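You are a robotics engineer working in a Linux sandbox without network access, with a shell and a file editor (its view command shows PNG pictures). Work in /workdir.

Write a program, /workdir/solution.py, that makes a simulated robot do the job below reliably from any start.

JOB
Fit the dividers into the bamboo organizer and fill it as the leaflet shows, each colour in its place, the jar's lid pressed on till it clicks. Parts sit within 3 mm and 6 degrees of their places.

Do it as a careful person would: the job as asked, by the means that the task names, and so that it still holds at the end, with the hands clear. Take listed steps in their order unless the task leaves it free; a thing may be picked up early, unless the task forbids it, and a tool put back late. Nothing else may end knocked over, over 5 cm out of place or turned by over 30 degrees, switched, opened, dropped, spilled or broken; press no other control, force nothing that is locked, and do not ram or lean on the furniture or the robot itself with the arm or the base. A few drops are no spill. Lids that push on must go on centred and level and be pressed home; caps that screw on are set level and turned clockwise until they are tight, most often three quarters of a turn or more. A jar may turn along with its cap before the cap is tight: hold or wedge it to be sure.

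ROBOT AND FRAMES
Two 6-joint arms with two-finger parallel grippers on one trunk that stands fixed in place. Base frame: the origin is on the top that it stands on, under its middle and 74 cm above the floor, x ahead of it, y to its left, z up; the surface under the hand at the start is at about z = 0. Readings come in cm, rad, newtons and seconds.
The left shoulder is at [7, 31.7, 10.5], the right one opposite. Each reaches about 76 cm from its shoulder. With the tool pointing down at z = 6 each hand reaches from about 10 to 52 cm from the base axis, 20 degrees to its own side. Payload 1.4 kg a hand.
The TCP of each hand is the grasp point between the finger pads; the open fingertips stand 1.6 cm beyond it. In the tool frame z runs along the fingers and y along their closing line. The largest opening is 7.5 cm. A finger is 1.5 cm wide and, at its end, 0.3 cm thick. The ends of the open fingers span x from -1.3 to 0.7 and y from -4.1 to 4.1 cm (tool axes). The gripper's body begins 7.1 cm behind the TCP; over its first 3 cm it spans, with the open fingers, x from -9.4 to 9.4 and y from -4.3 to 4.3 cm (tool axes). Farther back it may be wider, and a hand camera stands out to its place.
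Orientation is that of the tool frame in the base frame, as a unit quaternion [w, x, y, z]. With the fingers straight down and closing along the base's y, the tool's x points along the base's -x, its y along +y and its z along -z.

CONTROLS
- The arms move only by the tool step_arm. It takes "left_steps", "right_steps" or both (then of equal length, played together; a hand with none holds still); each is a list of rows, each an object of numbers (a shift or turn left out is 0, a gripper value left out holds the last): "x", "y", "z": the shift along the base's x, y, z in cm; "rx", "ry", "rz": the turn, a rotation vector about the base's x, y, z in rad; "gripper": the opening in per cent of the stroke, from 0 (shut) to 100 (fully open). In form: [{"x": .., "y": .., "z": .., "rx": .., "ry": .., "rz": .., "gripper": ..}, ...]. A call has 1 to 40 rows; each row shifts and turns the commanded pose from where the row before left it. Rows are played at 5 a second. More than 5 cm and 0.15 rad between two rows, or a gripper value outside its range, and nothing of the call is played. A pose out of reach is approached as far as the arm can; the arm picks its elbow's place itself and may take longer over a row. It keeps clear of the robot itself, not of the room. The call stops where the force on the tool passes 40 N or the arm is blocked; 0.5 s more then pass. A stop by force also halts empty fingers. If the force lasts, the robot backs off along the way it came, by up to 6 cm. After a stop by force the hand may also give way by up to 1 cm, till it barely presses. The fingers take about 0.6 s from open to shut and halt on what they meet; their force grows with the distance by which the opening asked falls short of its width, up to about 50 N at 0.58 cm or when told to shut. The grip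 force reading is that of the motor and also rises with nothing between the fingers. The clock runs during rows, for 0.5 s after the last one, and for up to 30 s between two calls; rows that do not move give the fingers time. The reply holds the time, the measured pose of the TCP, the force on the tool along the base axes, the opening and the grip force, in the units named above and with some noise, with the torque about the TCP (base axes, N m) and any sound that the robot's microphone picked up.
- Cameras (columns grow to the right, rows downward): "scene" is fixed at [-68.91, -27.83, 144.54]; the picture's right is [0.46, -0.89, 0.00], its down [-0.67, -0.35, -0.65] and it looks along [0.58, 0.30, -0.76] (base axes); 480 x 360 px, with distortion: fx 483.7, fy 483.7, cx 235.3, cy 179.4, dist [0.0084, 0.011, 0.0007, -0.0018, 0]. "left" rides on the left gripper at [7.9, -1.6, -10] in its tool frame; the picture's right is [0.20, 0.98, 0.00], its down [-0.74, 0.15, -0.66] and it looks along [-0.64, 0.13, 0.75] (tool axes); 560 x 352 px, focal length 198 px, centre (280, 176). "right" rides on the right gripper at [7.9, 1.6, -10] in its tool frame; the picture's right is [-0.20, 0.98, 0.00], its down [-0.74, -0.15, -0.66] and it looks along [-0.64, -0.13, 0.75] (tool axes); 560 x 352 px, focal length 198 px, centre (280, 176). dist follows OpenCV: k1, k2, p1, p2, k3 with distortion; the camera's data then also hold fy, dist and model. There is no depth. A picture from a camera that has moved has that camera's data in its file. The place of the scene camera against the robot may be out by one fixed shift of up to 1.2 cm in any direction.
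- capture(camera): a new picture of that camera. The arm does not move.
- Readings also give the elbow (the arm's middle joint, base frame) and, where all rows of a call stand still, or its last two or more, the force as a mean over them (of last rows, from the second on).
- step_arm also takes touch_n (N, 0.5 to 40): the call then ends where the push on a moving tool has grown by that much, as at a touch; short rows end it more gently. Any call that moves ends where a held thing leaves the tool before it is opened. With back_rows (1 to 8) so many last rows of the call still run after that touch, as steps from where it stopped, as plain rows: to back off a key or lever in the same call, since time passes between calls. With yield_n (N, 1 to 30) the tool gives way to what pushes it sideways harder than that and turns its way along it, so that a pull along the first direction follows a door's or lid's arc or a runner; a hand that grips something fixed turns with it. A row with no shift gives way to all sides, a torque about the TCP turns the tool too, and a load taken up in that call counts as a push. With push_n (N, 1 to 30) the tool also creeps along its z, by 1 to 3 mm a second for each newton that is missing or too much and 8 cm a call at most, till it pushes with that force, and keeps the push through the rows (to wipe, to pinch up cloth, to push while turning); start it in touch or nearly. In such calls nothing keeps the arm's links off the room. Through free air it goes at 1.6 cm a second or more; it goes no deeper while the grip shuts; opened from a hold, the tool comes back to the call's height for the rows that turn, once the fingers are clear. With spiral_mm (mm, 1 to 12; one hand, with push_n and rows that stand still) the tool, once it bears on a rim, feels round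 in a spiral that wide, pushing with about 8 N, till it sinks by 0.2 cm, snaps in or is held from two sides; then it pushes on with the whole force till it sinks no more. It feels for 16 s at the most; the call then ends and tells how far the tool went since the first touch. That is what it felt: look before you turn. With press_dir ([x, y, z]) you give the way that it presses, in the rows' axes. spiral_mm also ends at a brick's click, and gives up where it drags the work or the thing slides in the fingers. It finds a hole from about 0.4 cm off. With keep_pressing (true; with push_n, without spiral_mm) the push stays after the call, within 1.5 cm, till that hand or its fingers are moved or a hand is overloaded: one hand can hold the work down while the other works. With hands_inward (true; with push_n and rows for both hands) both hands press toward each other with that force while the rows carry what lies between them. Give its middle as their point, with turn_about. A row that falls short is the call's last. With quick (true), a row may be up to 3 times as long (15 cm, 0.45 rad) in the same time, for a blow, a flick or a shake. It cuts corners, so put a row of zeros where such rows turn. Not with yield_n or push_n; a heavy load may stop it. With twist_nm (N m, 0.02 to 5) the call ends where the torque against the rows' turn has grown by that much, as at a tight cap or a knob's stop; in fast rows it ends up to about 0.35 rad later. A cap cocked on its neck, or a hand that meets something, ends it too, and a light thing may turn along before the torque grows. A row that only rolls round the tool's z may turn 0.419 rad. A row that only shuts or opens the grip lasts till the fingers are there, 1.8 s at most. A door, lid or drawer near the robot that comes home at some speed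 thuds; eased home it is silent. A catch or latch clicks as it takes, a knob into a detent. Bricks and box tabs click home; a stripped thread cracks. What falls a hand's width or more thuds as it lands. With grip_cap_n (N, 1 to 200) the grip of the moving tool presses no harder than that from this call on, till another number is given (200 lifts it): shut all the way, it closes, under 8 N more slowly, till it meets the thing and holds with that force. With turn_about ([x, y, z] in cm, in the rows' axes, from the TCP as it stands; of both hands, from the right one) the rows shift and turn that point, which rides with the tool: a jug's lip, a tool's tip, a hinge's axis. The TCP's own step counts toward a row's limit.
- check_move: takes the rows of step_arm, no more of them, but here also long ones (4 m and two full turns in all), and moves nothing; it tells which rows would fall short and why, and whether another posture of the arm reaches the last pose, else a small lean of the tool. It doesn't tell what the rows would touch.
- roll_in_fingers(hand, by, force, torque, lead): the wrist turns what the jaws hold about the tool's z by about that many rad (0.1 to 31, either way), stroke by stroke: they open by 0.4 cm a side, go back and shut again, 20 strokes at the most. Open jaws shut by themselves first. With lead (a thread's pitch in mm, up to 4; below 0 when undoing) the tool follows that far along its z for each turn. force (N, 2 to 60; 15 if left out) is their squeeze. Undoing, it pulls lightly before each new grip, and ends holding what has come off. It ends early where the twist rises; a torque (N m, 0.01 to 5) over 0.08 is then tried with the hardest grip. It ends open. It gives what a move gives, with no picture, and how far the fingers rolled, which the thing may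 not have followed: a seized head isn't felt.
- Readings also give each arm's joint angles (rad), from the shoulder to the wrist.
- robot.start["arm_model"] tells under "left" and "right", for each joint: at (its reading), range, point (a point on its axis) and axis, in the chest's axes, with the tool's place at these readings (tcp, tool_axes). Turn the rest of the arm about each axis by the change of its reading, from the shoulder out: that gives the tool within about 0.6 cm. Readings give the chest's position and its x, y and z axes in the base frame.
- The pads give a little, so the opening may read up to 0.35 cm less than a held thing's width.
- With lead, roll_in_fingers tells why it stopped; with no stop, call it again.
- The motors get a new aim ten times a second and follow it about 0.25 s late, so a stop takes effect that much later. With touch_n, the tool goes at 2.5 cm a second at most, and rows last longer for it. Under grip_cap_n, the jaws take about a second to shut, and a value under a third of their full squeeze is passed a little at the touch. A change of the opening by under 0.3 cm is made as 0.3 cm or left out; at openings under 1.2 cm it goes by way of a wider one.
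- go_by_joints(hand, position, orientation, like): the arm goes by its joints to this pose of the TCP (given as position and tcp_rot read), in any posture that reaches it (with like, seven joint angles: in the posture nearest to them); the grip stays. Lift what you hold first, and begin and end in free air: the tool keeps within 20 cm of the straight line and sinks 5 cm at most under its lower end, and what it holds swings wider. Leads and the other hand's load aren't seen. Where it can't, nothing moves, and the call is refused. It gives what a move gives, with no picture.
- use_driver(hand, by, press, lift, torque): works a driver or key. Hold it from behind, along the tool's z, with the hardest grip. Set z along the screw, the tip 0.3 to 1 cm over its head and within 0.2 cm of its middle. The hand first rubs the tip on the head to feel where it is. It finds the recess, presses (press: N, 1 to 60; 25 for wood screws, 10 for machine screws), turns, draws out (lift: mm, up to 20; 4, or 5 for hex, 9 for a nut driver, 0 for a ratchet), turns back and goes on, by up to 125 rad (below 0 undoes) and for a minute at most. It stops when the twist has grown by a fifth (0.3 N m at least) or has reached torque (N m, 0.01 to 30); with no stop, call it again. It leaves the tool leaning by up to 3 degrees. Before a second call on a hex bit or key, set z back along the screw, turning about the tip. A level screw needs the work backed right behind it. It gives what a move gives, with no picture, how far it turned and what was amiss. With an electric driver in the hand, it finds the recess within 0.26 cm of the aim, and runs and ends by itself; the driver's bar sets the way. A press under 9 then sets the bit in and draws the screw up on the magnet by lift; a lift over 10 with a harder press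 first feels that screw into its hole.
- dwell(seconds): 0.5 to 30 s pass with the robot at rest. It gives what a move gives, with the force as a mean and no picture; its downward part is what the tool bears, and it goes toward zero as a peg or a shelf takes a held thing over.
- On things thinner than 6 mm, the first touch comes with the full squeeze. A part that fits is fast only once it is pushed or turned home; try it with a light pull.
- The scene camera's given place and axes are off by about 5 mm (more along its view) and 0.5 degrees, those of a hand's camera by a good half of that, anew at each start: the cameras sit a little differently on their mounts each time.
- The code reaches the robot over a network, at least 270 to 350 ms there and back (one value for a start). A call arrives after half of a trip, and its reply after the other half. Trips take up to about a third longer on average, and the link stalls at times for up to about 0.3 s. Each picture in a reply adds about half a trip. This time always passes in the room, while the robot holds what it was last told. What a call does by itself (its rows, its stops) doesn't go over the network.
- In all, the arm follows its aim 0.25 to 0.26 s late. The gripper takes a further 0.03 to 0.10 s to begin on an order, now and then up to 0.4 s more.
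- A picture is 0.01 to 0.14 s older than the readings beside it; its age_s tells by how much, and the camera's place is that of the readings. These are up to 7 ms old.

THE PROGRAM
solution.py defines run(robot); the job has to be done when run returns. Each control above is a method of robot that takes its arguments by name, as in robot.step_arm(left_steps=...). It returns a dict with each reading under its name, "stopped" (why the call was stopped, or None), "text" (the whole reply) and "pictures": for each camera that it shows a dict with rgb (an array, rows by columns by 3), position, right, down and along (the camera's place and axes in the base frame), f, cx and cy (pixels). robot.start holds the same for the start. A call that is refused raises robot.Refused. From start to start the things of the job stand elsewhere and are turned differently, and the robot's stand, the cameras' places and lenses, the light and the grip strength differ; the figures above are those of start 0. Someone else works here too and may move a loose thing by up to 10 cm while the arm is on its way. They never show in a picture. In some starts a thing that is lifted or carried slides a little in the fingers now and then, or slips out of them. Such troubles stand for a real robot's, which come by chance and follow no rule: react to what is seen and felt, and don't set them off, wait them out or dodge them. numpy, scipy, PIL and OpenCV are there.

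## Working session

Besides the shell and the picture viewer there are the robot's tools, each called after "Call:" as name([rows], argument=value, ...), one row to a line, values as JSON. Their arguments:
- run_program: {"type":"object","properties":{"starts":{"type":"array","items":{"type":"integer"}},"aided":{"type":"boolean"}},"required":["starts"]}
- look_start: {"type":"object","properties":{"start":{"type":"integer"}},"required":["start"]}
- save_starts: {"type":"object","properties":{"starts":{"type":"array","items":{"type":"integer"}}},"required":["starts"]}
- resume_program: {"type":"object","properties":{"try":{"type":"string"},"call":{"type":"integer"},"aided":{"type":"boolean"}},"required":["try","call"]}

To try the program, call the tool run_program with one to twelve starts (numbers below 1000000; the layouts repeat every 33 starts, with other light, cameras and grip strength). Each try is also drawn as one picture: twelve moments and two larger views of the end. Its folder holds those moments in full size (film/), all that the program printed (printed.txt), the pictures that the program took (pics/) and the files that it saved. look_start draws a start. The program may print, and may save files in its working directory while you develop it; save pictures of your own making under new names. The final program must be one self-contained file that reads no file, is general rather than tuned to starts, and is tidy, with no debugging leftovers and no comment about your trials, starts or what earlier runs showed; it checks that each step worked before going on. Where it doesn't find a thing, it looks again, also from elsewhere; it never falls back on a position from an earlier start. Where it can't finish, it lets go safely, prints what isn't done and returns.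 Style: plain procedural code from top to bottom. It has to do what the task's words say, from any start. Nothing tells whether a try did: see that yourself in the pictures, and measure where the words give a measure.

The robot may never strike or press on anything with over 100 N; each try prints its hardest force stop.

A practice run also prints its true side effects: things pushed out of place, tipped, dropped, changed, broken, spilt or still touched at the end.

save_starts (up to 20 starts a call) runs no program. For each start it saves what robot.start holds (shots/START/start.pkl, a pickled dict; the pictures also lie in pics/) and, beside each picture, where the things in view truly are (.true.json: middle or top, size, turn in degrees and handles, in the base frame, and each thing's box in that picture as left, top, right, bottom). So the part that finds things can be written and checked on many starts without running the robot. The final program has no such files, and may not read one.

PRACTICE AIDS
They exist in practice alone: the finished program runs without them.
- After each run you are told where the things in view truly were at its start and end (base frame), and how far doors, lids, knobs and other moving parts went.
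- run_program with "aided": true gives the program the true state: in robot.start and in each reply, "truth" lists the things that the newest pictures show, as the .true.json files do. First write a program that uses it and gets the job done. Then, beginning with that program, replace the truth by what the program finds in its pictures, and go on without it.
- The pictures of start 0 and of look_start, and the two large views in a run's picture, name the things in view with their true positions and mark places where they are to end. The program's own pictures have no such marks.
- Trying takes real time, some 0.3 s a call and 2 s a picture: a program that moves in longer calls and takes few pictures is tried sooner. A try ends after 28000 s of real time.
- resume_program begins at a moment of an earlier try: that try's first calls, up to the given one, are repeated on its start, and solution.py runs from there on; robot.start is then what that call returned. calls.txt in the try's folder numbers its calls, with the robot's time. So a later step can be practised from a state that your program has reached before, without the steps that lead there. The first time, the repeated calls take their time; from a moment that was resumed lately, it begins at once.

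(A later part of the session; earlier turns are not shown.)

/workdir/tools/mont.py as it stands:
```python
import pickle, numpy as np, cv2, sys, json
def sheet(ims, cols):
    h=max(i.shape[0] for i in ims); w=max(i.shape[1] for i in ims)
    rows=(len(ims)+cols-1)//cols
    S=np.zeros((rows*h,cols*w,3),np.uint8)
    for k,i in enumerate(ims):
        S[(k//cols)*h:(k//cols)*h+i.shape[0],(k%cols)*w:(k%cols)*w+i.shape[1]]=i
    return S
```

View /workdir/v/a.png

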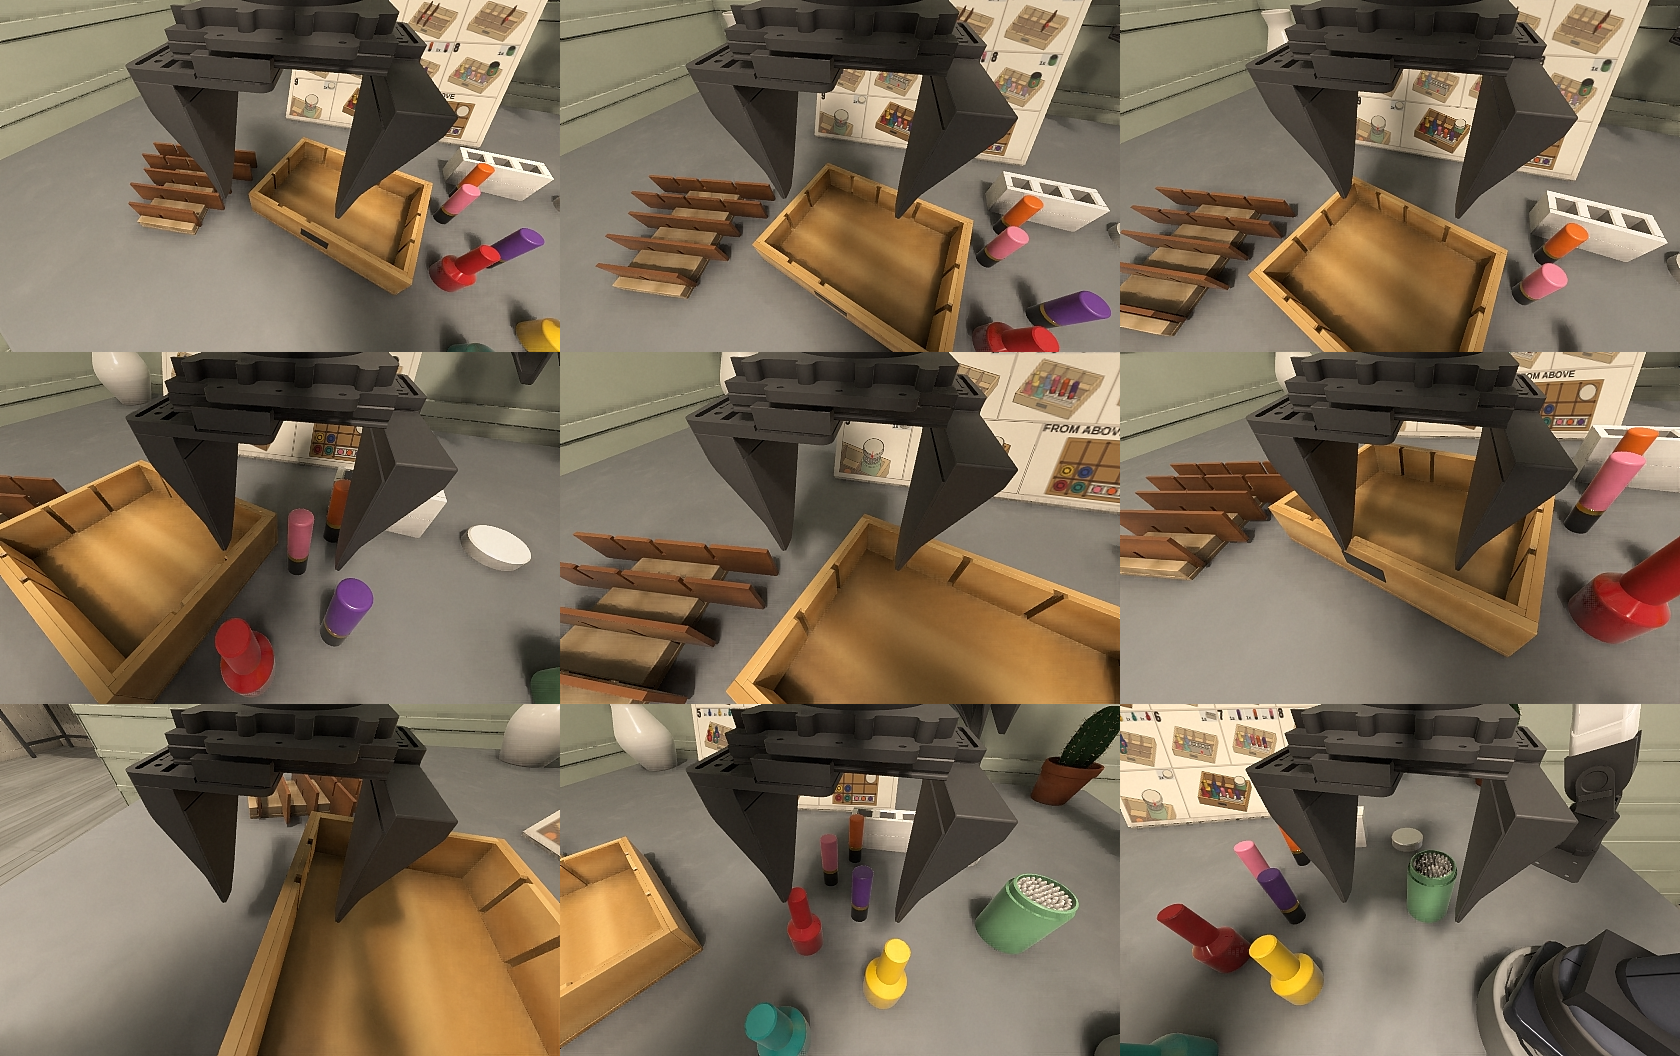

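```bash
cd /workdir; cat > tools/kin.py <<'E'
import numpy as np
from scipy.spatial.transform import Rotation as Rot
DOWN=np.diag([-1.,1,-1])
def rv(v):
    v=np.asarray(v,float); a=np.linalg.norm(v)
    if a<1e-12: return np.eye(3)
    k=v/a; K=np.array([[0,-k[2],k[1]],[k[2],0,-k[0]],[-k[1],k[0],0]])
    return np.eye(3)+np.sin(a)*K+(1-np.cos(a))*K@K
def lg(R): return Rot.from_matrix(R).as_rotvec()
def qR(q): return Rot.from_quat([q[1],q[2],q[3],q[0]]).as_matrix()
def Rz(a): return rv([0,0,a])
def Ry(a): return rv([0,a,0])
def Rx(a): return rv([a,0,0])
def tool(yaw,tilt=0): return Rz(np.radians(yaw))@Ry(-np.radians(tilt))@DOWN
J=[0,1,3,4,5,6]
class Arm:
    def __init__(s,start,hand):
        m=start['arm_model'][hand]; c=np.array(start['chest position'])
        s.at=np.array(m['at'])[J]; s.rng=np.array(m['range'])[J]
        s.pt=np.array(m['point'])[J]+c; s.ax=np.array(m['axis'])[J]
        s.ax/=np.linalg.norm(s.ax,axis=1)[:,None]
        s.tcp=np.array(m['tcp'])+c; s.R=np.array(m['tool_axes']).T
        u,_,vt=np.linalg.svd(s.R); s.R=u@vt
    def fk(s,q,jac=False):
        R=np.eye(3); t=np.zeros(3); P=[];A=[]
        for i in range(6):
            P.append(R@s.pt[i]+t); A.append(R@s.ax[i])
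            Ri=rv(s.ax[i]*(q[i]-s.at[i]))
            t=t+R@(s.pt[i]-Ri@s.pt[i]); R=R@Ri
        p=R@s.tcp+t
        if jac:
            P=np.array(P);A=np.array(A)
            return p,R@s.R,np.vstack([np.cross(A,p-P).T,A.T]),P
        return p,R@s.R
    def ik(s,p,R,q0,margin=0.0):
        q=np.array(q0,float)
        for it in range(60):
            pp,RR,Jm,_=s.fk(q,True)
            e=np.r_[p-pp,20*lg(R@RR.T)]
            if np.linalg.norm(e)<1e-3: break
            Jm[3:]*=20
            dq=np.linalg.solve(Jm.T@Jm+0.3*np.eye(6),Jm.T@e)
            dq*=min(1,0.4/np.abs(dq).max())
            q=np.clip(q+dq,s.rng[:,0]+margin,s.rng[:,1]-margin)
        return q,np.linalg.norm(e)
E
python3 - <<'E'
import sys; sys.path.insert(0,'/workdir/tools')
from kin import *
import pickle
d=pickle.load(open('/workdir/shots/0/start.pkl','rb'))
A=Arm(d,'left')
print(A.fk(np.array([0.14, 0.25, 1.353, 1.532, 1.578, -0.435])))
print(A.fk(np.array([-0.613, 0.712, 1.171, 1.271, 1.564, 0.536]))[0],[40.35, 51.26, 4.68])
print(A.fk(np.array([1.278, 0.103, 1.794, 1.232, 1.585, 0.271]))[0],[12.56, 4.94, 10.52])
q0=np.array([0,0.4,1.3,1.4,1.57,0])
for tilt in [0,10,15,20,30,40,45,50,60,70,80]:
    s=f'tilt {tilt}: '
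    for z in [3,7,11,15,19,25]:
        ok=[r for r in range(5,85) if A.ik(np.array([6+r,30,z]),tool(0,tilt),q0,0.03)[1]<0.02]
        s+=f' z{z}:{min(ok)}-{max(ok)}' if ok else f' z{z}:-'
    print(s)
E
```

```text
(array([35.3810992 , 27.87135636, 17.25957942]), array([[-0.83922089,  0.54374086,  0.00736006],
       [ 0.54378342,  0.83920274,  0.00619372],
       [-0.0028088 ,  0.00920018, -0.99995373]]))
[40.34270745 51.28820022  4.71610138] [40.35, 51.26, 4.68]
[12.59548797  4.93897005 10.50961654] [12.56, 4.94, 10.52]
tilt 0:  z3:5-45 z7:5-43 z11:6-39 z15:12-33 z19:- z25:-
tilt 10:  z3:5-50 z7:5-48 z11:5-46 z15:9-42 z19:16-35 z25:-
tilt 15:  z3:5-52 z7:5-51 z11:5-49 z15:8-46 z19:13-41 z25:-
tilt 20:  z3:5-55 z7:5-53 z11:5-51 z15:7-48 z19:11-45 z25:23-32
tilt 30:  z3:5-59 z7:5-58 z11:5-56 z15:6-53 z19:8-51 z25:14-45
tilt 40:  z3:10-63 z7:8-62 z11:5-60 z15:5-58 z19:6-56 z25:10-51
tilt 45:  z3:13-65 z7:10-64 z11:7-63 z15:5-61 z19:6-58 z25:8-54
tilt 50:  z3:15-67 z7:13-66 z11:10-65 z15:5-63 z19:5-61 z25:7-57
tilt 60:  z3:25-71 z7:18-70 z11:15-69 z15:12-68 z19:6-66 z25:5-62
tilt 70:  z3:31-74 z7:26-73 z11:20-73 z15:17-71 z19:14-70 z25:5-67
tilt 80:  z3:35-76 z7:33-76 z11:28-75 z15:22-74 z19:19-73 z25:13-71
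```

```bash
cd /workdir; cat > tools/dev.py <<'E'
import numpy as np, pickle
from kin import *
class Dev:
    def __init__(s,robot,hand='left'):
        s.robot=robot; s.hand=hand; s.r=robot.start; s.arm=Arm(robot.start,hand); s.log=[]
    def pose(s): return np.array(s.r[s.hand+'_position']),qR(s.r[s.hand+'_tcp_rot'])
    def q(s): return np.array(s.r[s.hand+'_joint angles'])[J]
    def step(s,rows,**k):
        s.r=s.robot.step_arm(**{s.hand+'_steps':rows},**k)
        if s.r['stopped'] or 'out of reach' in s.r['text']: print('!!',s.r['stopped'],[l for l in s.r['text'].split('\n') if 'reach' in l])
        return s.r
    def go(s,p,R,g=None,v=3,w=0.12,say=True,**k):
        p=np.array(p,float)
        q,e=s.arm.ik(p,R,s.q(),0.01)
        if e>0.05: print('unreachable',p,e); return False
        p0,R0=s.pose()
        dp=p-p0; dr=lg(R@R0.T)
        n=int(max(1,np.ceil(np.linalg.norm(dp)/v),np.ceil(np.linalg.norm(dr)/w)))
        row=dict(x=dp[0]/n,y=dp[1]/n,z=dp[2]/n,rx=dr[0]/n,ry=dr[1]/n,rz=dr[2]/n)
        if g is not None: row['gripper']=g
        s.step([row]*n+[{}],**k)
        p1,R1=s.pose()
        if say: print('go',p.round(1),'err',(p1-p).round(2),np.degrees(lg(R1@R.T)).round(2),s.r[s.hand+'_contact_force'])
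        return True
    def snap(s,tag='',cam=None):
        c=s.robot.capture(camera=cam or s.hand)
        s.log.append(dict(tag=tag,pic=c['pictures'][cam or s.hand],truth=c.get('truth'),r={k:v for k,v in s.r.items() if k not in('pictures','text')}))
        return c
    def save(s): pickle.dump(s.log,open('log.pkl','wb'))
E
cat > solution.py <<'E'
import sys; sys.path.insert(0,'/workdir/tools')
from dev import *
def run(robot):
    D=Dev(robot)
    D.go([20,50,16],tool(20,15))
    D.go([35,30,20],tool(-20,35))
    B0=np.array([67.7,25,0]);B1=np.array([43.9,-9.7,0]);T0=np.array([79.3,16.6,26.5])
    up=(T0-B0)/np.linalg.norm(T0-B0); al=(B1-B0)/np.linalg.norm(B1-B0); n=np.cross(al,up)
    print(n)
    for h,tilt in [(20,62),(13,62),(7,52),(2,40)]:
        for a in ([10,21,32] if h in(20,7) else [32,21,10]):
            R=tool(-35,tilt)
            cam=B0+al*a+up*h-R[:,2]*17
            p=cam-R@np.array([7.9,-1.6,-10])
            print('cam',cam.round(1))
            if D.go(p,R): D.snap('leaf')
    D.go([40,25,16],tool(-20,20))
    for p,y,t in [([43,28,11],40,0),([38,24,10],40,0),([42,20,11],-50,0),([38,24,10],-50,0),([45,18,10],-50,5),([46,30,9],40,5)]:
        D.go(p,tool(y,t)); D.snap('org')
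    D.go([46,40,12],tool(30,15))
    for p,y,t in [([52,50,10],64,15),([52,44,10],-26,15),([46,47,10],-26,15),([50,42,10],10,20)]:
        D.go(p,tool(y,t)); D.snap('rack')
    for i in range(3):
        r=D.step([{},{}]); print(r['left_position'],r['left_tcp_rot'])
    for ax in 'xyz':
      for d in [0.05]*6+[-0.05]*6:
        r=D.step([{ax:d},{}]); print(ax,d,r['left_position'],r['left_tcp_rot'],r['left_joint angles'],r['left_contact_force'])
    D.go([35,20,14],tool(-20,0))
    for p,y,t in [([36,0,11],-45,0),([27,-8,10],-60,0),([18,0,12],-70,0),([24,12,13],-45,0)]:
        D.go(p,tool(y,t)); D.snap('items')
    for g in [50,25,5,0]:
        D.step([{'gripper':g},{}]); print(D.r['left_opening'],D.r['left_gripper_force']); D.snap('grip')
    D.save()
E
```

```text
(no output)
```

Call:
run_program(starts=[0], aided=true)

```text
start 0: the program ran to its end; ended at 122 s after 95 calls; force stops 0; side effects: none; picture: runs/005_start0/film.png
truly, at the start (base frame, cm): bamboo organizer middle [37.6, 23.8, 2.3], turned -140.0 degrees; long divider middle [54.5, 43.6, 2.5], turned -116.0 degrees; long divider middle [51.4, 45.1, 2.5], turned -116.0 degrees; cross divider middle [48.4, 46.6, 2.5], turned -116.0 degrees; cross divider middle [45.3, 48.2, 2.5], turned -116.0 degrees; short divider middle [42.3, 49.7, 2.5], turned -116.0 degrees; red nail polish middle [23.8, 16.1, 4.0], turned -125.0 degrees; teal nail polish middle [16.8, 20.5, 4.0], turned -149.0 degrees; yellow nail polish middle [16.3, 12.1, 4.0], turned -99.0 degrees; blue nail polish middle [5.7, 14.2, 4.0], turned -109.0 degrees; lipstick stand middle [34.3, -2.1, 2.7], turned -130.0 degrees; pink lipstick middle [30.7, 9.7, 3.6], turned -105.0 degrees; orange lipstick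 middle [33.2, 4.3, 3.6], turned -163.0 degrees; purple lipstick middle [24.0, 9.4, 3.6], turned -108.0 degrees; cotton swab jar middle [14.4, -2.9, 3.5], turned -101.0 degrees; jar lid middle [25.6, -10.8, 0.7], turned -157.0 degrees
truly, at the end (base frame, cm): bamboo organizer middle [37.6, 23.8, 2.3], turned -140.0 degrees; long divider middle [54.5, 43.6, 2.5], turned -116.0 degrees; long divider middle [51.4, 45.1, 2.5], turned -116.0 degrees; cross divider middle [48.4, 46.6, 2.5], turned -116.0 degrees; cross divider middle [45.3, 48.2, 2.5], turned -116.0 degrees; red nail polish middle [23.8, 16.1, 4.0], turned -125.0 degrees; teal nail polish middle [16.8, 20.5, 4.0], turned -149.0 degrees; yellow nail polish middle [16.3, 12.1, 4.0], turned -99.0 degrees; blue nail polish middle [5.7, 14.2, 4.0], turned -109.0 degrees; lipstick stand middle [34.3, -2.1, 2.7], turned -130.0 degrees; pink lipstick middle [30.7, 9.7, 3.6], turned -105.0 degrees; orange lipstick middle [33.2, 4.3, 3.6], turned -163.0 degrees; purple lipstick middle [24.0, 9.4, 3.6], turned -108.0 degrees; cotton swab jar middle [14.4, -2.9, 3.5], turned -101.0 degrees; jar lid middle [25.6, -10.8, 0.7], turned -157.0 degrees; cactus middle [29.3, -44.9, 8.1], turned -135.0 degrees
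5 [50.06, 42.13, 10.09] [0.172, -0.085, 0.981, 0.012] [-0.274, 0.583, 0.0, 1.164, 1.052, 1.531, -0.096] [0.8, 1.1, -0.1]
y -0.05 [50.1, 42.09, 10.13] [0.173, -0.084, 0.981, 0.012] [-0.274, 0.583, 0.0, 1.162, 1.052, 1.531, -0.096] [-0.3, -0.3, -1.5]
y -0.05 [50.06, 42.03, 10.06] [0.172, -0.084, 0.982, 0.012] [-0.272, 0.581, 0.0, 1.166, 1.051, 1.531, -0.096] [1.7, 0.9, 0.1]
y -0.05 [50.03, 41.92, 10.03] [0.171, -0.083, 0.982, 0.012] [-0.271, 0.581, 0.0, 1.169, 1.049, 1.531, -0.096] [1.1, 0.0, -0.4]
y -0.05 [50.07, 41.92, 10.08] [0.172, -0.082, 0.982, 0.012] [-0.269, 0.581, 0.0, 1.166, 1.051, 1.531, -0.096] [-0.8, 0.4, -0.7]
z 0.05 [50.06, 41.97, 10.11] [0.172, -0.083, 0.981, 0.012] [-0.271, 0.581, 0.0, 1.166, 1.051, 1.531, -0.096] [0.3, 0.7, -0.2]
z 0.05 [50.1, 41.91, 10.15] [0.173, -0.082, 0.981, 0.012] [-0.269, 0.581, 0.0, 1.164, 1.051, 1.531, -0.096] [-0.7, 0.4, -1.8]
z 0.05 [50.09, 41.97, 10.23] [0.174, -0.083, 0.981, 0.012] [-0.271, 0.579, 0.0, 1.164, 1.051, 1.531, -0.096] [0.9, 0.1, -0.6]
z 0.05 [50.09, 41.97, 10.23] [0.174, -0.083, 0.981, 0.012] [-0.271, 0.578, 0.0, 1.164, 1.051, 1.531, -0.096] [1.3, -0.1, 0.1]
z 0.05 [50.15, 42.0, 10.41] [0.174, -0.083, 0.981, 0.012] [-0.271, 0.579, 0.0, 1.157, 1.056, 1.531, -0.096] [-0.5, -0.1, -1.1]
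z 0.05 [50.15, 42.0, 10.41] [0.174, -0.083, 0.981, 0.012] [-0.271, 0.579, 0.0, 1.157, 1.056, 1.531, -0.096] [-1.1, 0.8, -1.2]
z -0.05 [50.15, 42.0, 10.42] [0.175, -0.083, 0.981, 0.012] [-0.271, 0.579, 0.0, 1.157, 1.056, 1.531, -0.096] [-0.4, 0.6, -0.8]
z -0.05 [50.2, 41.93, 10.44] [0.175, -0.082, 0.981, 0.012] [-0.269, 0.581, 0.0, 1.154, 1.056, 1.531, -0.096] [-2.0, -0.6, 0.3]
z -0.05 [50.16, 41.88, 10.39] [0.174, -0.082, 0.981, 0.012] [-0.269, 0.579, 0.0, 1.157, 1.056, 1.531, -0.096] [1.1, 0.5, -0.2]
z -0.05 [50.16, 41.88, 10.38] [0.174, -0.082, 0.981, 0.012] [-0.269, 0.579, 0.0, 1.157, 1.056, 1.531, -0.096] [0.3, 0.8, -0.7]
z -0.05 [50.0, 41.87, 10.17] [0.171, -0.082, 0.982, 0.012] [-0.269, 0.579, 0.0, 1.166, 1.054, 1.531, -0.096] [1.3, 0.1, 0.6]
z -0.05 [50.02, 41.86, 10.16] [0.171, -0.082, 0.982, 0.012] [-0.269, 0.579, 0.0, 1.166, 1.052, 1.531, -0.096] [1.4, 0.4, 1.1]
go [35. 20. 14.] err [-0.18  0.09 -0.18] [ 0.11 -0.72 -0.17] [-1.0, 0.9, 0.2]
unreachable [36.  0. 11.] 6.4019626147791175
unreachable [27. -8. 10.] 9.508350978711535
go [18.  0. 12.] err [ 0.35 -0.01  0.32] [0.16 0.03 0.36] [0.8, 1.3, -0.8]
go [24. 12. 13.] err [-0.21  0.02 -0.04] [ 0.19  0.17 -0.18] [1.1, -0.7, 0.2]
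3.8 0.1
1.91 0.1
0.4 0.1
0.0 38.5
```

```bash
cd /workdir; cut -c1-170 runs/005_start0/printed.txt | head -62; python3 -c "
import sys; sys.path.insert(0,'tools')
from mont import *
L=pickle.load(open('runs/005_start0/log.pkl','rb'))
print([l['tag'] for l in L])
ims=[l['pic']['rgb'][::-1,::-1,::-1].copy() for l in L if l['tag']=='leaf']
cv2.imwrite('v/a.png',sheet(ims,3))
ims=[l['pic']['rgb'][::-1,::-1,::-1].copy() for l in L if l['tag']!='leaf']
cv2.imwrite('v/b.png',sheet(ims[:12],3))
"
```

```text
go [20. 50. 16.] err [-0.26 -0.05  0.18] [-0.32  0.25 -0.29] [0.6, 0.4, -0.4]
go [35. 30. 20.] err [ 0.23  0.47 -0.23] [0.02 0.04 0.44] [-0.9, -0.6, -0.7]
[-0.72549011  0.4975984   0.47530233]
cam [57.5 19.8 25.6]
unreachable [68.63859144 13.90454793 27.85635965] 3.686059503222635
cam [51.2 10.7 25.6]
unreachable [62.41676349  4.83322736 27.85635965] 0.6792696644455714
cam [45.   1.6 25.6]
go [56.2 -4.2 27.9] err [-0.09 -0.39 -0.34] [ 0.46  0.54 -0.27] [1.4, -1.8, 1.3]
cam [42.3  3.6 19.4]
go [53.5 -2.3 21.7] err [ 0.13 -0.05  0.  ] [-0.16 -0.33  0.07] [-0.4, -0.8, -0.4]
cam [48.5 12.7 19.4]
go [59.7  6.8 21.7] err [0.29 0.09 0.46] [-0.65 -1.08  0.48] [-0.6, 0.1, -0.1]
cam [54.8 21.7 19.4]
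go [65.9 15.9 21.7] err [-0.25  0.2   0.2 ] [-0.05  0.23  0.18] [-1.7, 0.9, -0.7]
cam [53.8 22.5 16.6]
go [65.1 16.5 16.7] err [0.19 0.08 0.09] [-0.02  0.06 -0.52] [-2.7, 0.4, -0.3]
cam [47.5 13.4 16.6]
go [58.9  7.4 16.7] err [-0.26 -0.15 -0.52] [ 0.5   0.7  -0.62] [1.3, 0.4, -0.1]
cam [41.3  4.3 16.6]
go [52.7 -1.7 16.7] err [-0.02 -0.2   0.13] [-0.27 -0.4   0.24] [1.4, -0.9, 0.4]
cam [41.4  4.3 14.8]
go [52.6 -1.5 12.2] err [ 0.1  -0.13  0.14] [-0.28 -0.5   0.28] [0.3, -0.1, -0.7]
cam [47.6 13.4 14.8]
go [58.8  7.5 12.2] err [ 0.05 -0.1   0.08] [-0.03 -0.05  0.33] [-2.5, 1.5, -0.9]
cam [53.9 22.5 14.8]
unreachable [65.00322015 16.61594006 12.19981049] 1.4508620847749436
go [40. 25. 16.] err [-0.08  0.2  -0.36] [-0.33  0.52 -0.2 ] [-0.5, 0.2, 0.2]
go [43. 28. 11.] err [0.1  0.04 0.1 ] [ 0.4  -0.1  -0.48] [-1.0, 0.7, -1.1]
go [38. 24. 10.] err [ 0.08 -0.11  0.13] [-0.05  0.47 -0.12] [1.7, 0.5, 0.1]
go [42. 20. 11.] err [-0.09 -0.03 -0.09] [-0.2  -0.16  0.71] [-1.5, 0.8, 0.2]
go [38. 24. 10.] err [ 0.17 -0.02 -0.16] [ 0.24  0.52 -0.16] [1.5, -0.7, -0.5]
go [45. 18. 10.] err [-0.18  0.2   0.24] [ 0.14 -0.39 -0.34] [-1.0, 1.0, -1.2]
go [46. 30.  9.] err [-0.02 -0.32  0.04] [-0.27 -0.22 -0.1 ] [-2.2, 1.1, -0.2]
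go [46. 40. 12.] err [ 0.14  0.28 -0.08] [0.15 0.16 0.54] [1.2, 1.5, 1.9]
unreachable [52. 50. 10.] 1.0238733428002196
go [52. 44. 10.] err [-0.14 -0.2  -0.01] [ 0.17 -0.02 -0.09] [-1.9, 0.5, -0.3]
go [46. 47. 10.] err [-0.01  0.12 -0.25] [-0.2   0.08  0.22] [1.3, 1.4, -0.1]
go [50. 42. 10.] err [-0.07 -0.21  0.08] [-0.27  0.11 -0.61] [0.8, 0.6, -0.1]
[49.93, 41.78, 10.08] [0.172, -0.081, 0.982, 0.012]
[49.93, 41.78, 10.09] [0.172, -0.081, 0.982, 0.012]
[49.94, 41.78, 10.09] [0.172, -0.081, 0.982, 0.012]
x 0.05 [50.08, 41.81, 10.26] [0.174, -0.08, 0.981, 0.012] [-0.267, 0.576, 0.0, 1.168, 1.049, 1.531, -0.096] [-1.1, -0.3, -0.1]
x 0.05 [50.15, 41.87, 10.22] [0.174, -0.081, 0.981, 0.012] [-0.267, 0.579, 0.0, 1.164, 1.051, 1.531, -0.096] [-2.0, -0.3, -0.2]
x 0.05 [50.28, 41.86, 10.26] [0.175, -0.08, 0.981, 0.012] [-0.267, 0.583, 0.0, 1.157, 1.051, 1.531, -0.096] [-1.0, -0.6, 0.3]
x 0.05 [50.28, 41.87, 10.27] [0.176, -0.08, 0.981, 0.012] [-0.267, 0.583, 0.0, 1.157, 1.051, 1.531, -0.096] [-2.0, -0.3, -1.3]
x 0.05 [50.4, 41.9, 10.37] [0.176, -0.081, 0.981, 0.012] [-0.267, 0.588, 0.0, 1.145, 1.056, 1.531, -0.096] [-1.4, -0.1, -1.0]
x 0.05 [50.45, 41.97, 10.39] [0.177, -0.081, 0.981, 0.012] [-0.269, 0.59, 0.0, 1.141, 1.058, 1.531, -0.096] [-0.8, -0.2, -0.8]
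x -0.05 [50.46, 41.92, 10.41] [0.177, -0.081, 0.981, 0.012] [-0.267, 0.59, 0.0, 1.141, 1.056, 1.531, -0.096] [1.1, 1.0, -0.7]
x -0.05 [50.24, 41.88, 10.09] [0.173, -0.081, 0.982, 0.012] [-0.267, 0.588, 0.0, 1.154, 1.054, 1.531, -0.096] [2.0, 0.8, 0.2]
x -0.05 [50.23, 41.83, 10.07] [0.172, -0.081, 0.982, 0.012] [-0.267, 0.588, 0.0, 1.155, 1.054, 1.531, -0.096] [0.9, 1.1, 0.7]
x -0.05 [50.15, 41.85, 10.05] [0.171, -0.081, 0.982, 0.012] [-0.267, 0.586, 0.0, 1.159, 1.054, 1.531, -0.096] [2.2, 0.2, 0.8]
x -0.05 [50.15, 41.85, 10.05] [0.171, -0.081, 0.982, 0.012] [-0.267, 0.586, 0.0, 1.159, 1.054, 1.531, -0.096] [2.2, 0.8, 0.7]
x -0.05 [50.01, 41.85, 10.01] [0.171, -0.082, 0.982, 0.012] [-0.269, 0.581, 0.0, 1.168, 1.052, 1.531, -0.096] [1.6, 0.9, 1.1]
y 0.05 [50.01, 41.85, 10.01] [0.171, -0.082, 0.982, 0.012] [-0.269, 0.581, 0.0, 1.168, 1.052, 1.531, -0.096] [1.8, 0.5, -0.4]
y 0.05 [50.11, 41.95, 10.12] [0.172, -0.083, 0.981, 0.012] [-0.271, 0.583, 0.0, 1.162, 1.052, 1.531, -0.096] [-0.9, 0.4, -0.2]
y 0.05 [50.1, 41.99, 10.11] [0.172, -0.083, 0.981, 0.012] [-0.271, 0.583, 0.0, 1.162, 1.052, 1.531, -0.096] [-0.4, -0.6, 0.8]
y 0.05 [50.08, 42.1, 10.11] [0.173, -0.084, 0.981, 0.012] [-0.274, 0.583, 0.0, 1.162, 1.052, 1.531, -0.096] [-0.4, -0.3, -0.1]
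y 0.05 [50.07, 42.1, 10.11] [0.172, -0.084, 0.982, 0.012] [-0.274, 0.583, 0.0, 1.164, 1.052, 1.531, -0.096] [1.0, 0.8, 0.1]
y 0.05 [50.06, 42.12, 10.1] [0.172, -0.085, 0.981, 0.012] [-0.274, 0.583, 0.0, 1.164, 1.052, 1.531, -0.096] [1.0, 0.6, 0.5]
y -0.05 [50.06, 42.13, 10.09] [0.172, -0.085, 0.981, 0.012] [-0.274, 0.583, 0.0, 1.164, 1.052, 1.531, -0.096] [0.0, 0.0, 0.8]
y -0.05 [50.06, 42.13, 10.09] [0.172, -0.085, 0.981, 0.012] [-0.274, 0.583, 0.0, 1.164, 1.052, 1.531, -0.096] [0.8, 1.1, -0.1]
['leaf', 'leaf', 'leaf', 'leaf', 'leaf', 'leaf', 'leaf', 'leaf', 'leaf', 'org', 'org', 'org', 'org', 'org', 'org', 'rack', 'rack', 'rack', 'rack', 'items', 'items', 'items', 'items', 'grip', 'grip', 'grip', 'grip']
```

View /workdir/v/a.png

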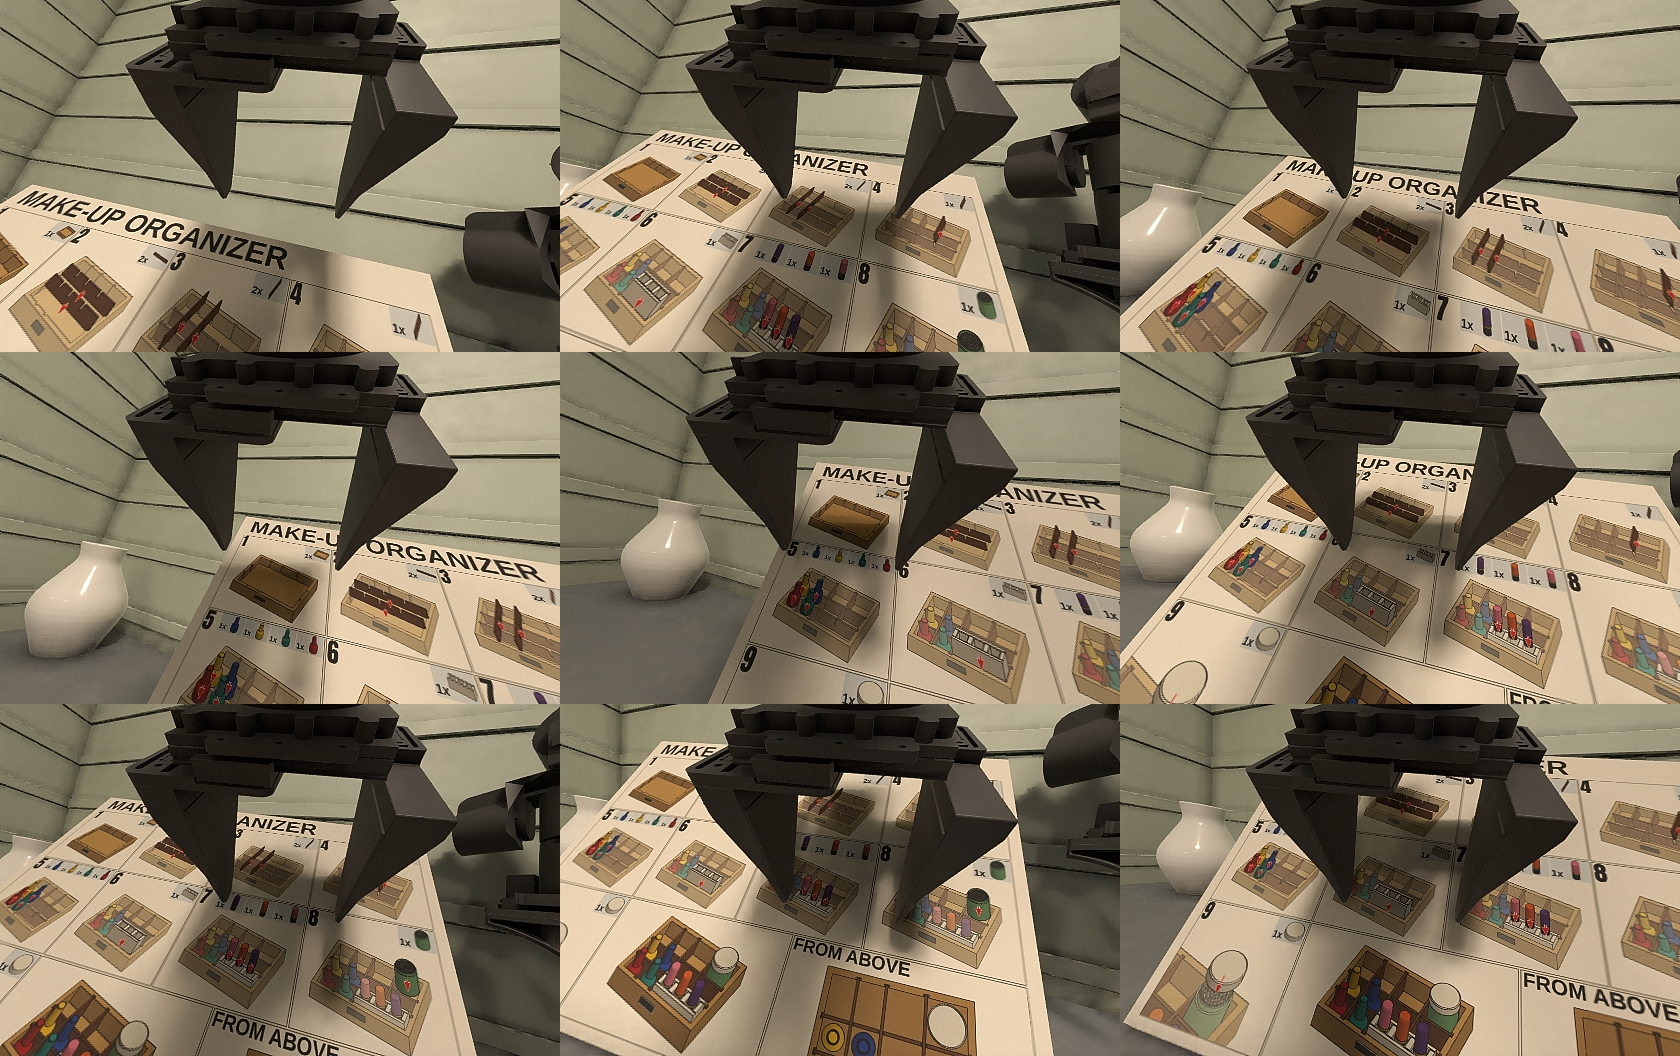

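View /workdir/v/b.png

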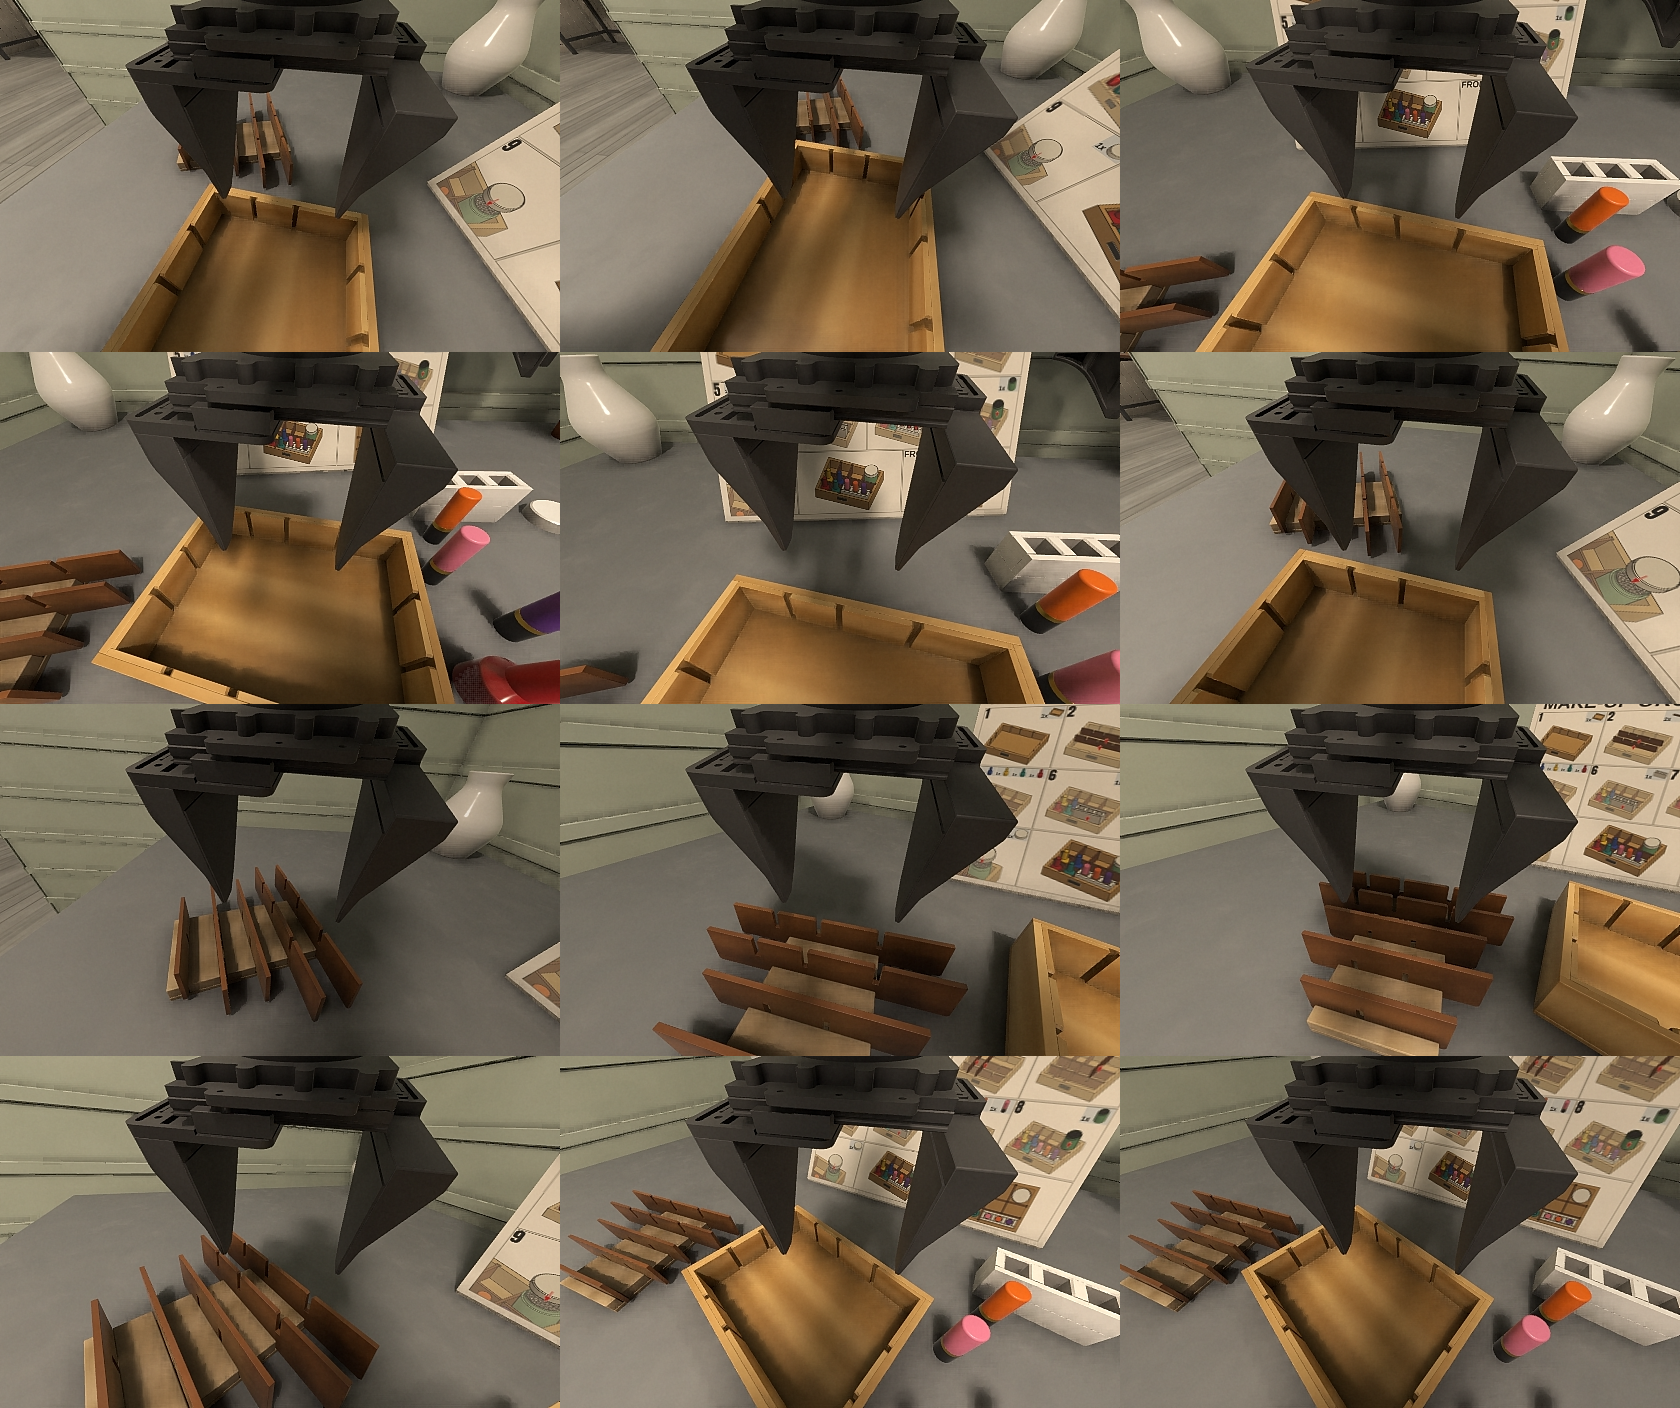

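```bash
cd /workdir; cat > tools/leaf.py <<'E'
import sys; sys.path.insert(0,'/workdir/tools')
from mont import *
def sc(s): return pickle.load(open(f'/workdir/shots/{s}/start.pkl','rb'))['pictures']['scene']
p=sc(0)
def proj(p,X):
    d=X-p['position']; z=d@p['along']
    return np.stack([p['cx']+p['f']*(d@p['right'])/z,p['cy']+p['f']*(d@p['down'])/z],-1)
def corners(x,y,a):
    f=np.array([np.cos(a),np.sin(a),0]); r=np.array([f[1],-f[0],0]); c=np.array([x,y,0])
    return np.array([c-21*r+f*14+[0,0,26.5],c+21*r+f*14+[0,0,26.5],c+21*r,c-21*r])
W,H=420,300
def rect(p,par,k=1):
    Hm=cv2.getPerspectiveTransform(np.float32([[0,0],[W*k,0],[W*k,H*k],[0,H*k]]),np.float32(proj(p,corners(*par))))
    return cv2.warpPerspective(p['rgb'],Hm,(int(W*k),int(H*k)),flags=cv2.INTER_CUBIC|cv2.WARP_INVERSE_MAP)
ref=rect(p,(55.8,7.66,np.radians(-34.5)),0.2).astype(float)
from scipy.optimize import minimize
out=[]
for s in range(33):
    p=sc(s); t=json.load(open(f'/workdir/shots/{s}/pics/000_scene.true.json'))['things'][0]
    a0=np.radians(-45 if t['centre'][1]>15 else -90)
    ps=dict(p); ps['rgb']=cv2.GaussianBlur(p['rgb'],(0,0),1.5)
    def sco(par):
        im=rect(ps,par,0.2).astype(float)
        m=im.sum(2)>0
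        if m.mean()<0.5: return 0
        return -np.corrcoef(im[m].sum(1),ref[m].sum(1))[0,1]
    c0=np.array(t['centre'][:2])+22*np.array([np.cos(a0),np.sin(a0)])
    best=sorted((sco((c0[0]+dx,c0[1]+dy,a0+da)),(c0[0]+dx,c0[1]+dy,a0+da)) for dx in range(-12,13,2) for dy in range(-12,13,2) for da in np.radians(range(-20,21,5)))[:3]
    r=min((minimize(sco,b[1],method='Nelder-Mead',options=dict(initial_simplex=np.array(b[1])+np.array([[0,0,0],[1,0,0],[0,1,0],[0,0,.05]]))) for b in best),key=lambda r:r.fun)
    print(s,r.x[:2].round(1),np.degrees(r.x[2]).round(0),round(r.fun,2))
    im=rect(p,r.x,2)[380:600,230:840,::-1].copy(); im=np.clip(im*(230/np.percentile(im,90)),0,255).astype(np.uint8)
    im=cv2.resize(im,None,fx=0.75,fy=0.75)
    cv2.putText(im,str(s),(5,20),0,0.7,(0,0,255),2); out.append(im)
cv2.imwrite('/workdir/v/a.png',sheet(out,4))
E
python3 tools/leaf.py
```

```text
0 [55.8  7.7] -35.0 -0.91
1 [56.7  5.4] -31.0 -0.95
2 [ 48.6 -13.9] -104.0 -0.87
3 [ 54.7 -13.3] -93.0 -0.89
4 [ 57.4 -11.3] -98.0 -0.93
5 [ 55.1 -20.5] -84.0 -0.42
6 [57.4  6.9] -52.0 -0.92
7 [46.5  3.1] -53.0 -0.89
8 [ 57.8 -15.4] -81.0 -0.9
9 [61.6 18.8] -61.0 -0.91
10 [61.6 -6.5] -95.0 -0.84
11 [59.1 19.6] -42.0 -0.91
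12 [46.8 12.6] -40.0 -0.89
13 [46.2  3.9] -41.0 -0.53
14 [ 47.3 -12.3] -98.0 -0.79
15 [44.9  4.8] -50.0 -0.95
16 [ 54.2 -12.6] -103.0 -0.9
17 [63.  18.8] -52.0 -0.63
18 [62.1 18.3] -40.0 -0.9
19 [ 52.2 -15.1] -80.0 -0.89
20 [51.4  9.2] -43.0 -0.9
21 [60.1 23.5] -44.0 -0.93
22 [ 44.9 -19.5] -69.0 -0.39
23 [56.5  7.9] -59.0 -0.92
24 [58.2  9.8] -27.0 -0.95
25 [60.5  9.8] -63.0 -0.91
26 [52.6 12.1] -33.0 -0.94
27 [56.8  9. ] -55.0 -0.91
28 [48.9 10.6] -45.0 -0.91
29 [58.2 19.1] -34.0 -0.91
30 [53.6 10.9] -49.0 -0.88
31 [50.7  5.9] -53.0 -0.95
32 [58.7 12.5] -49.0 -0.93
```

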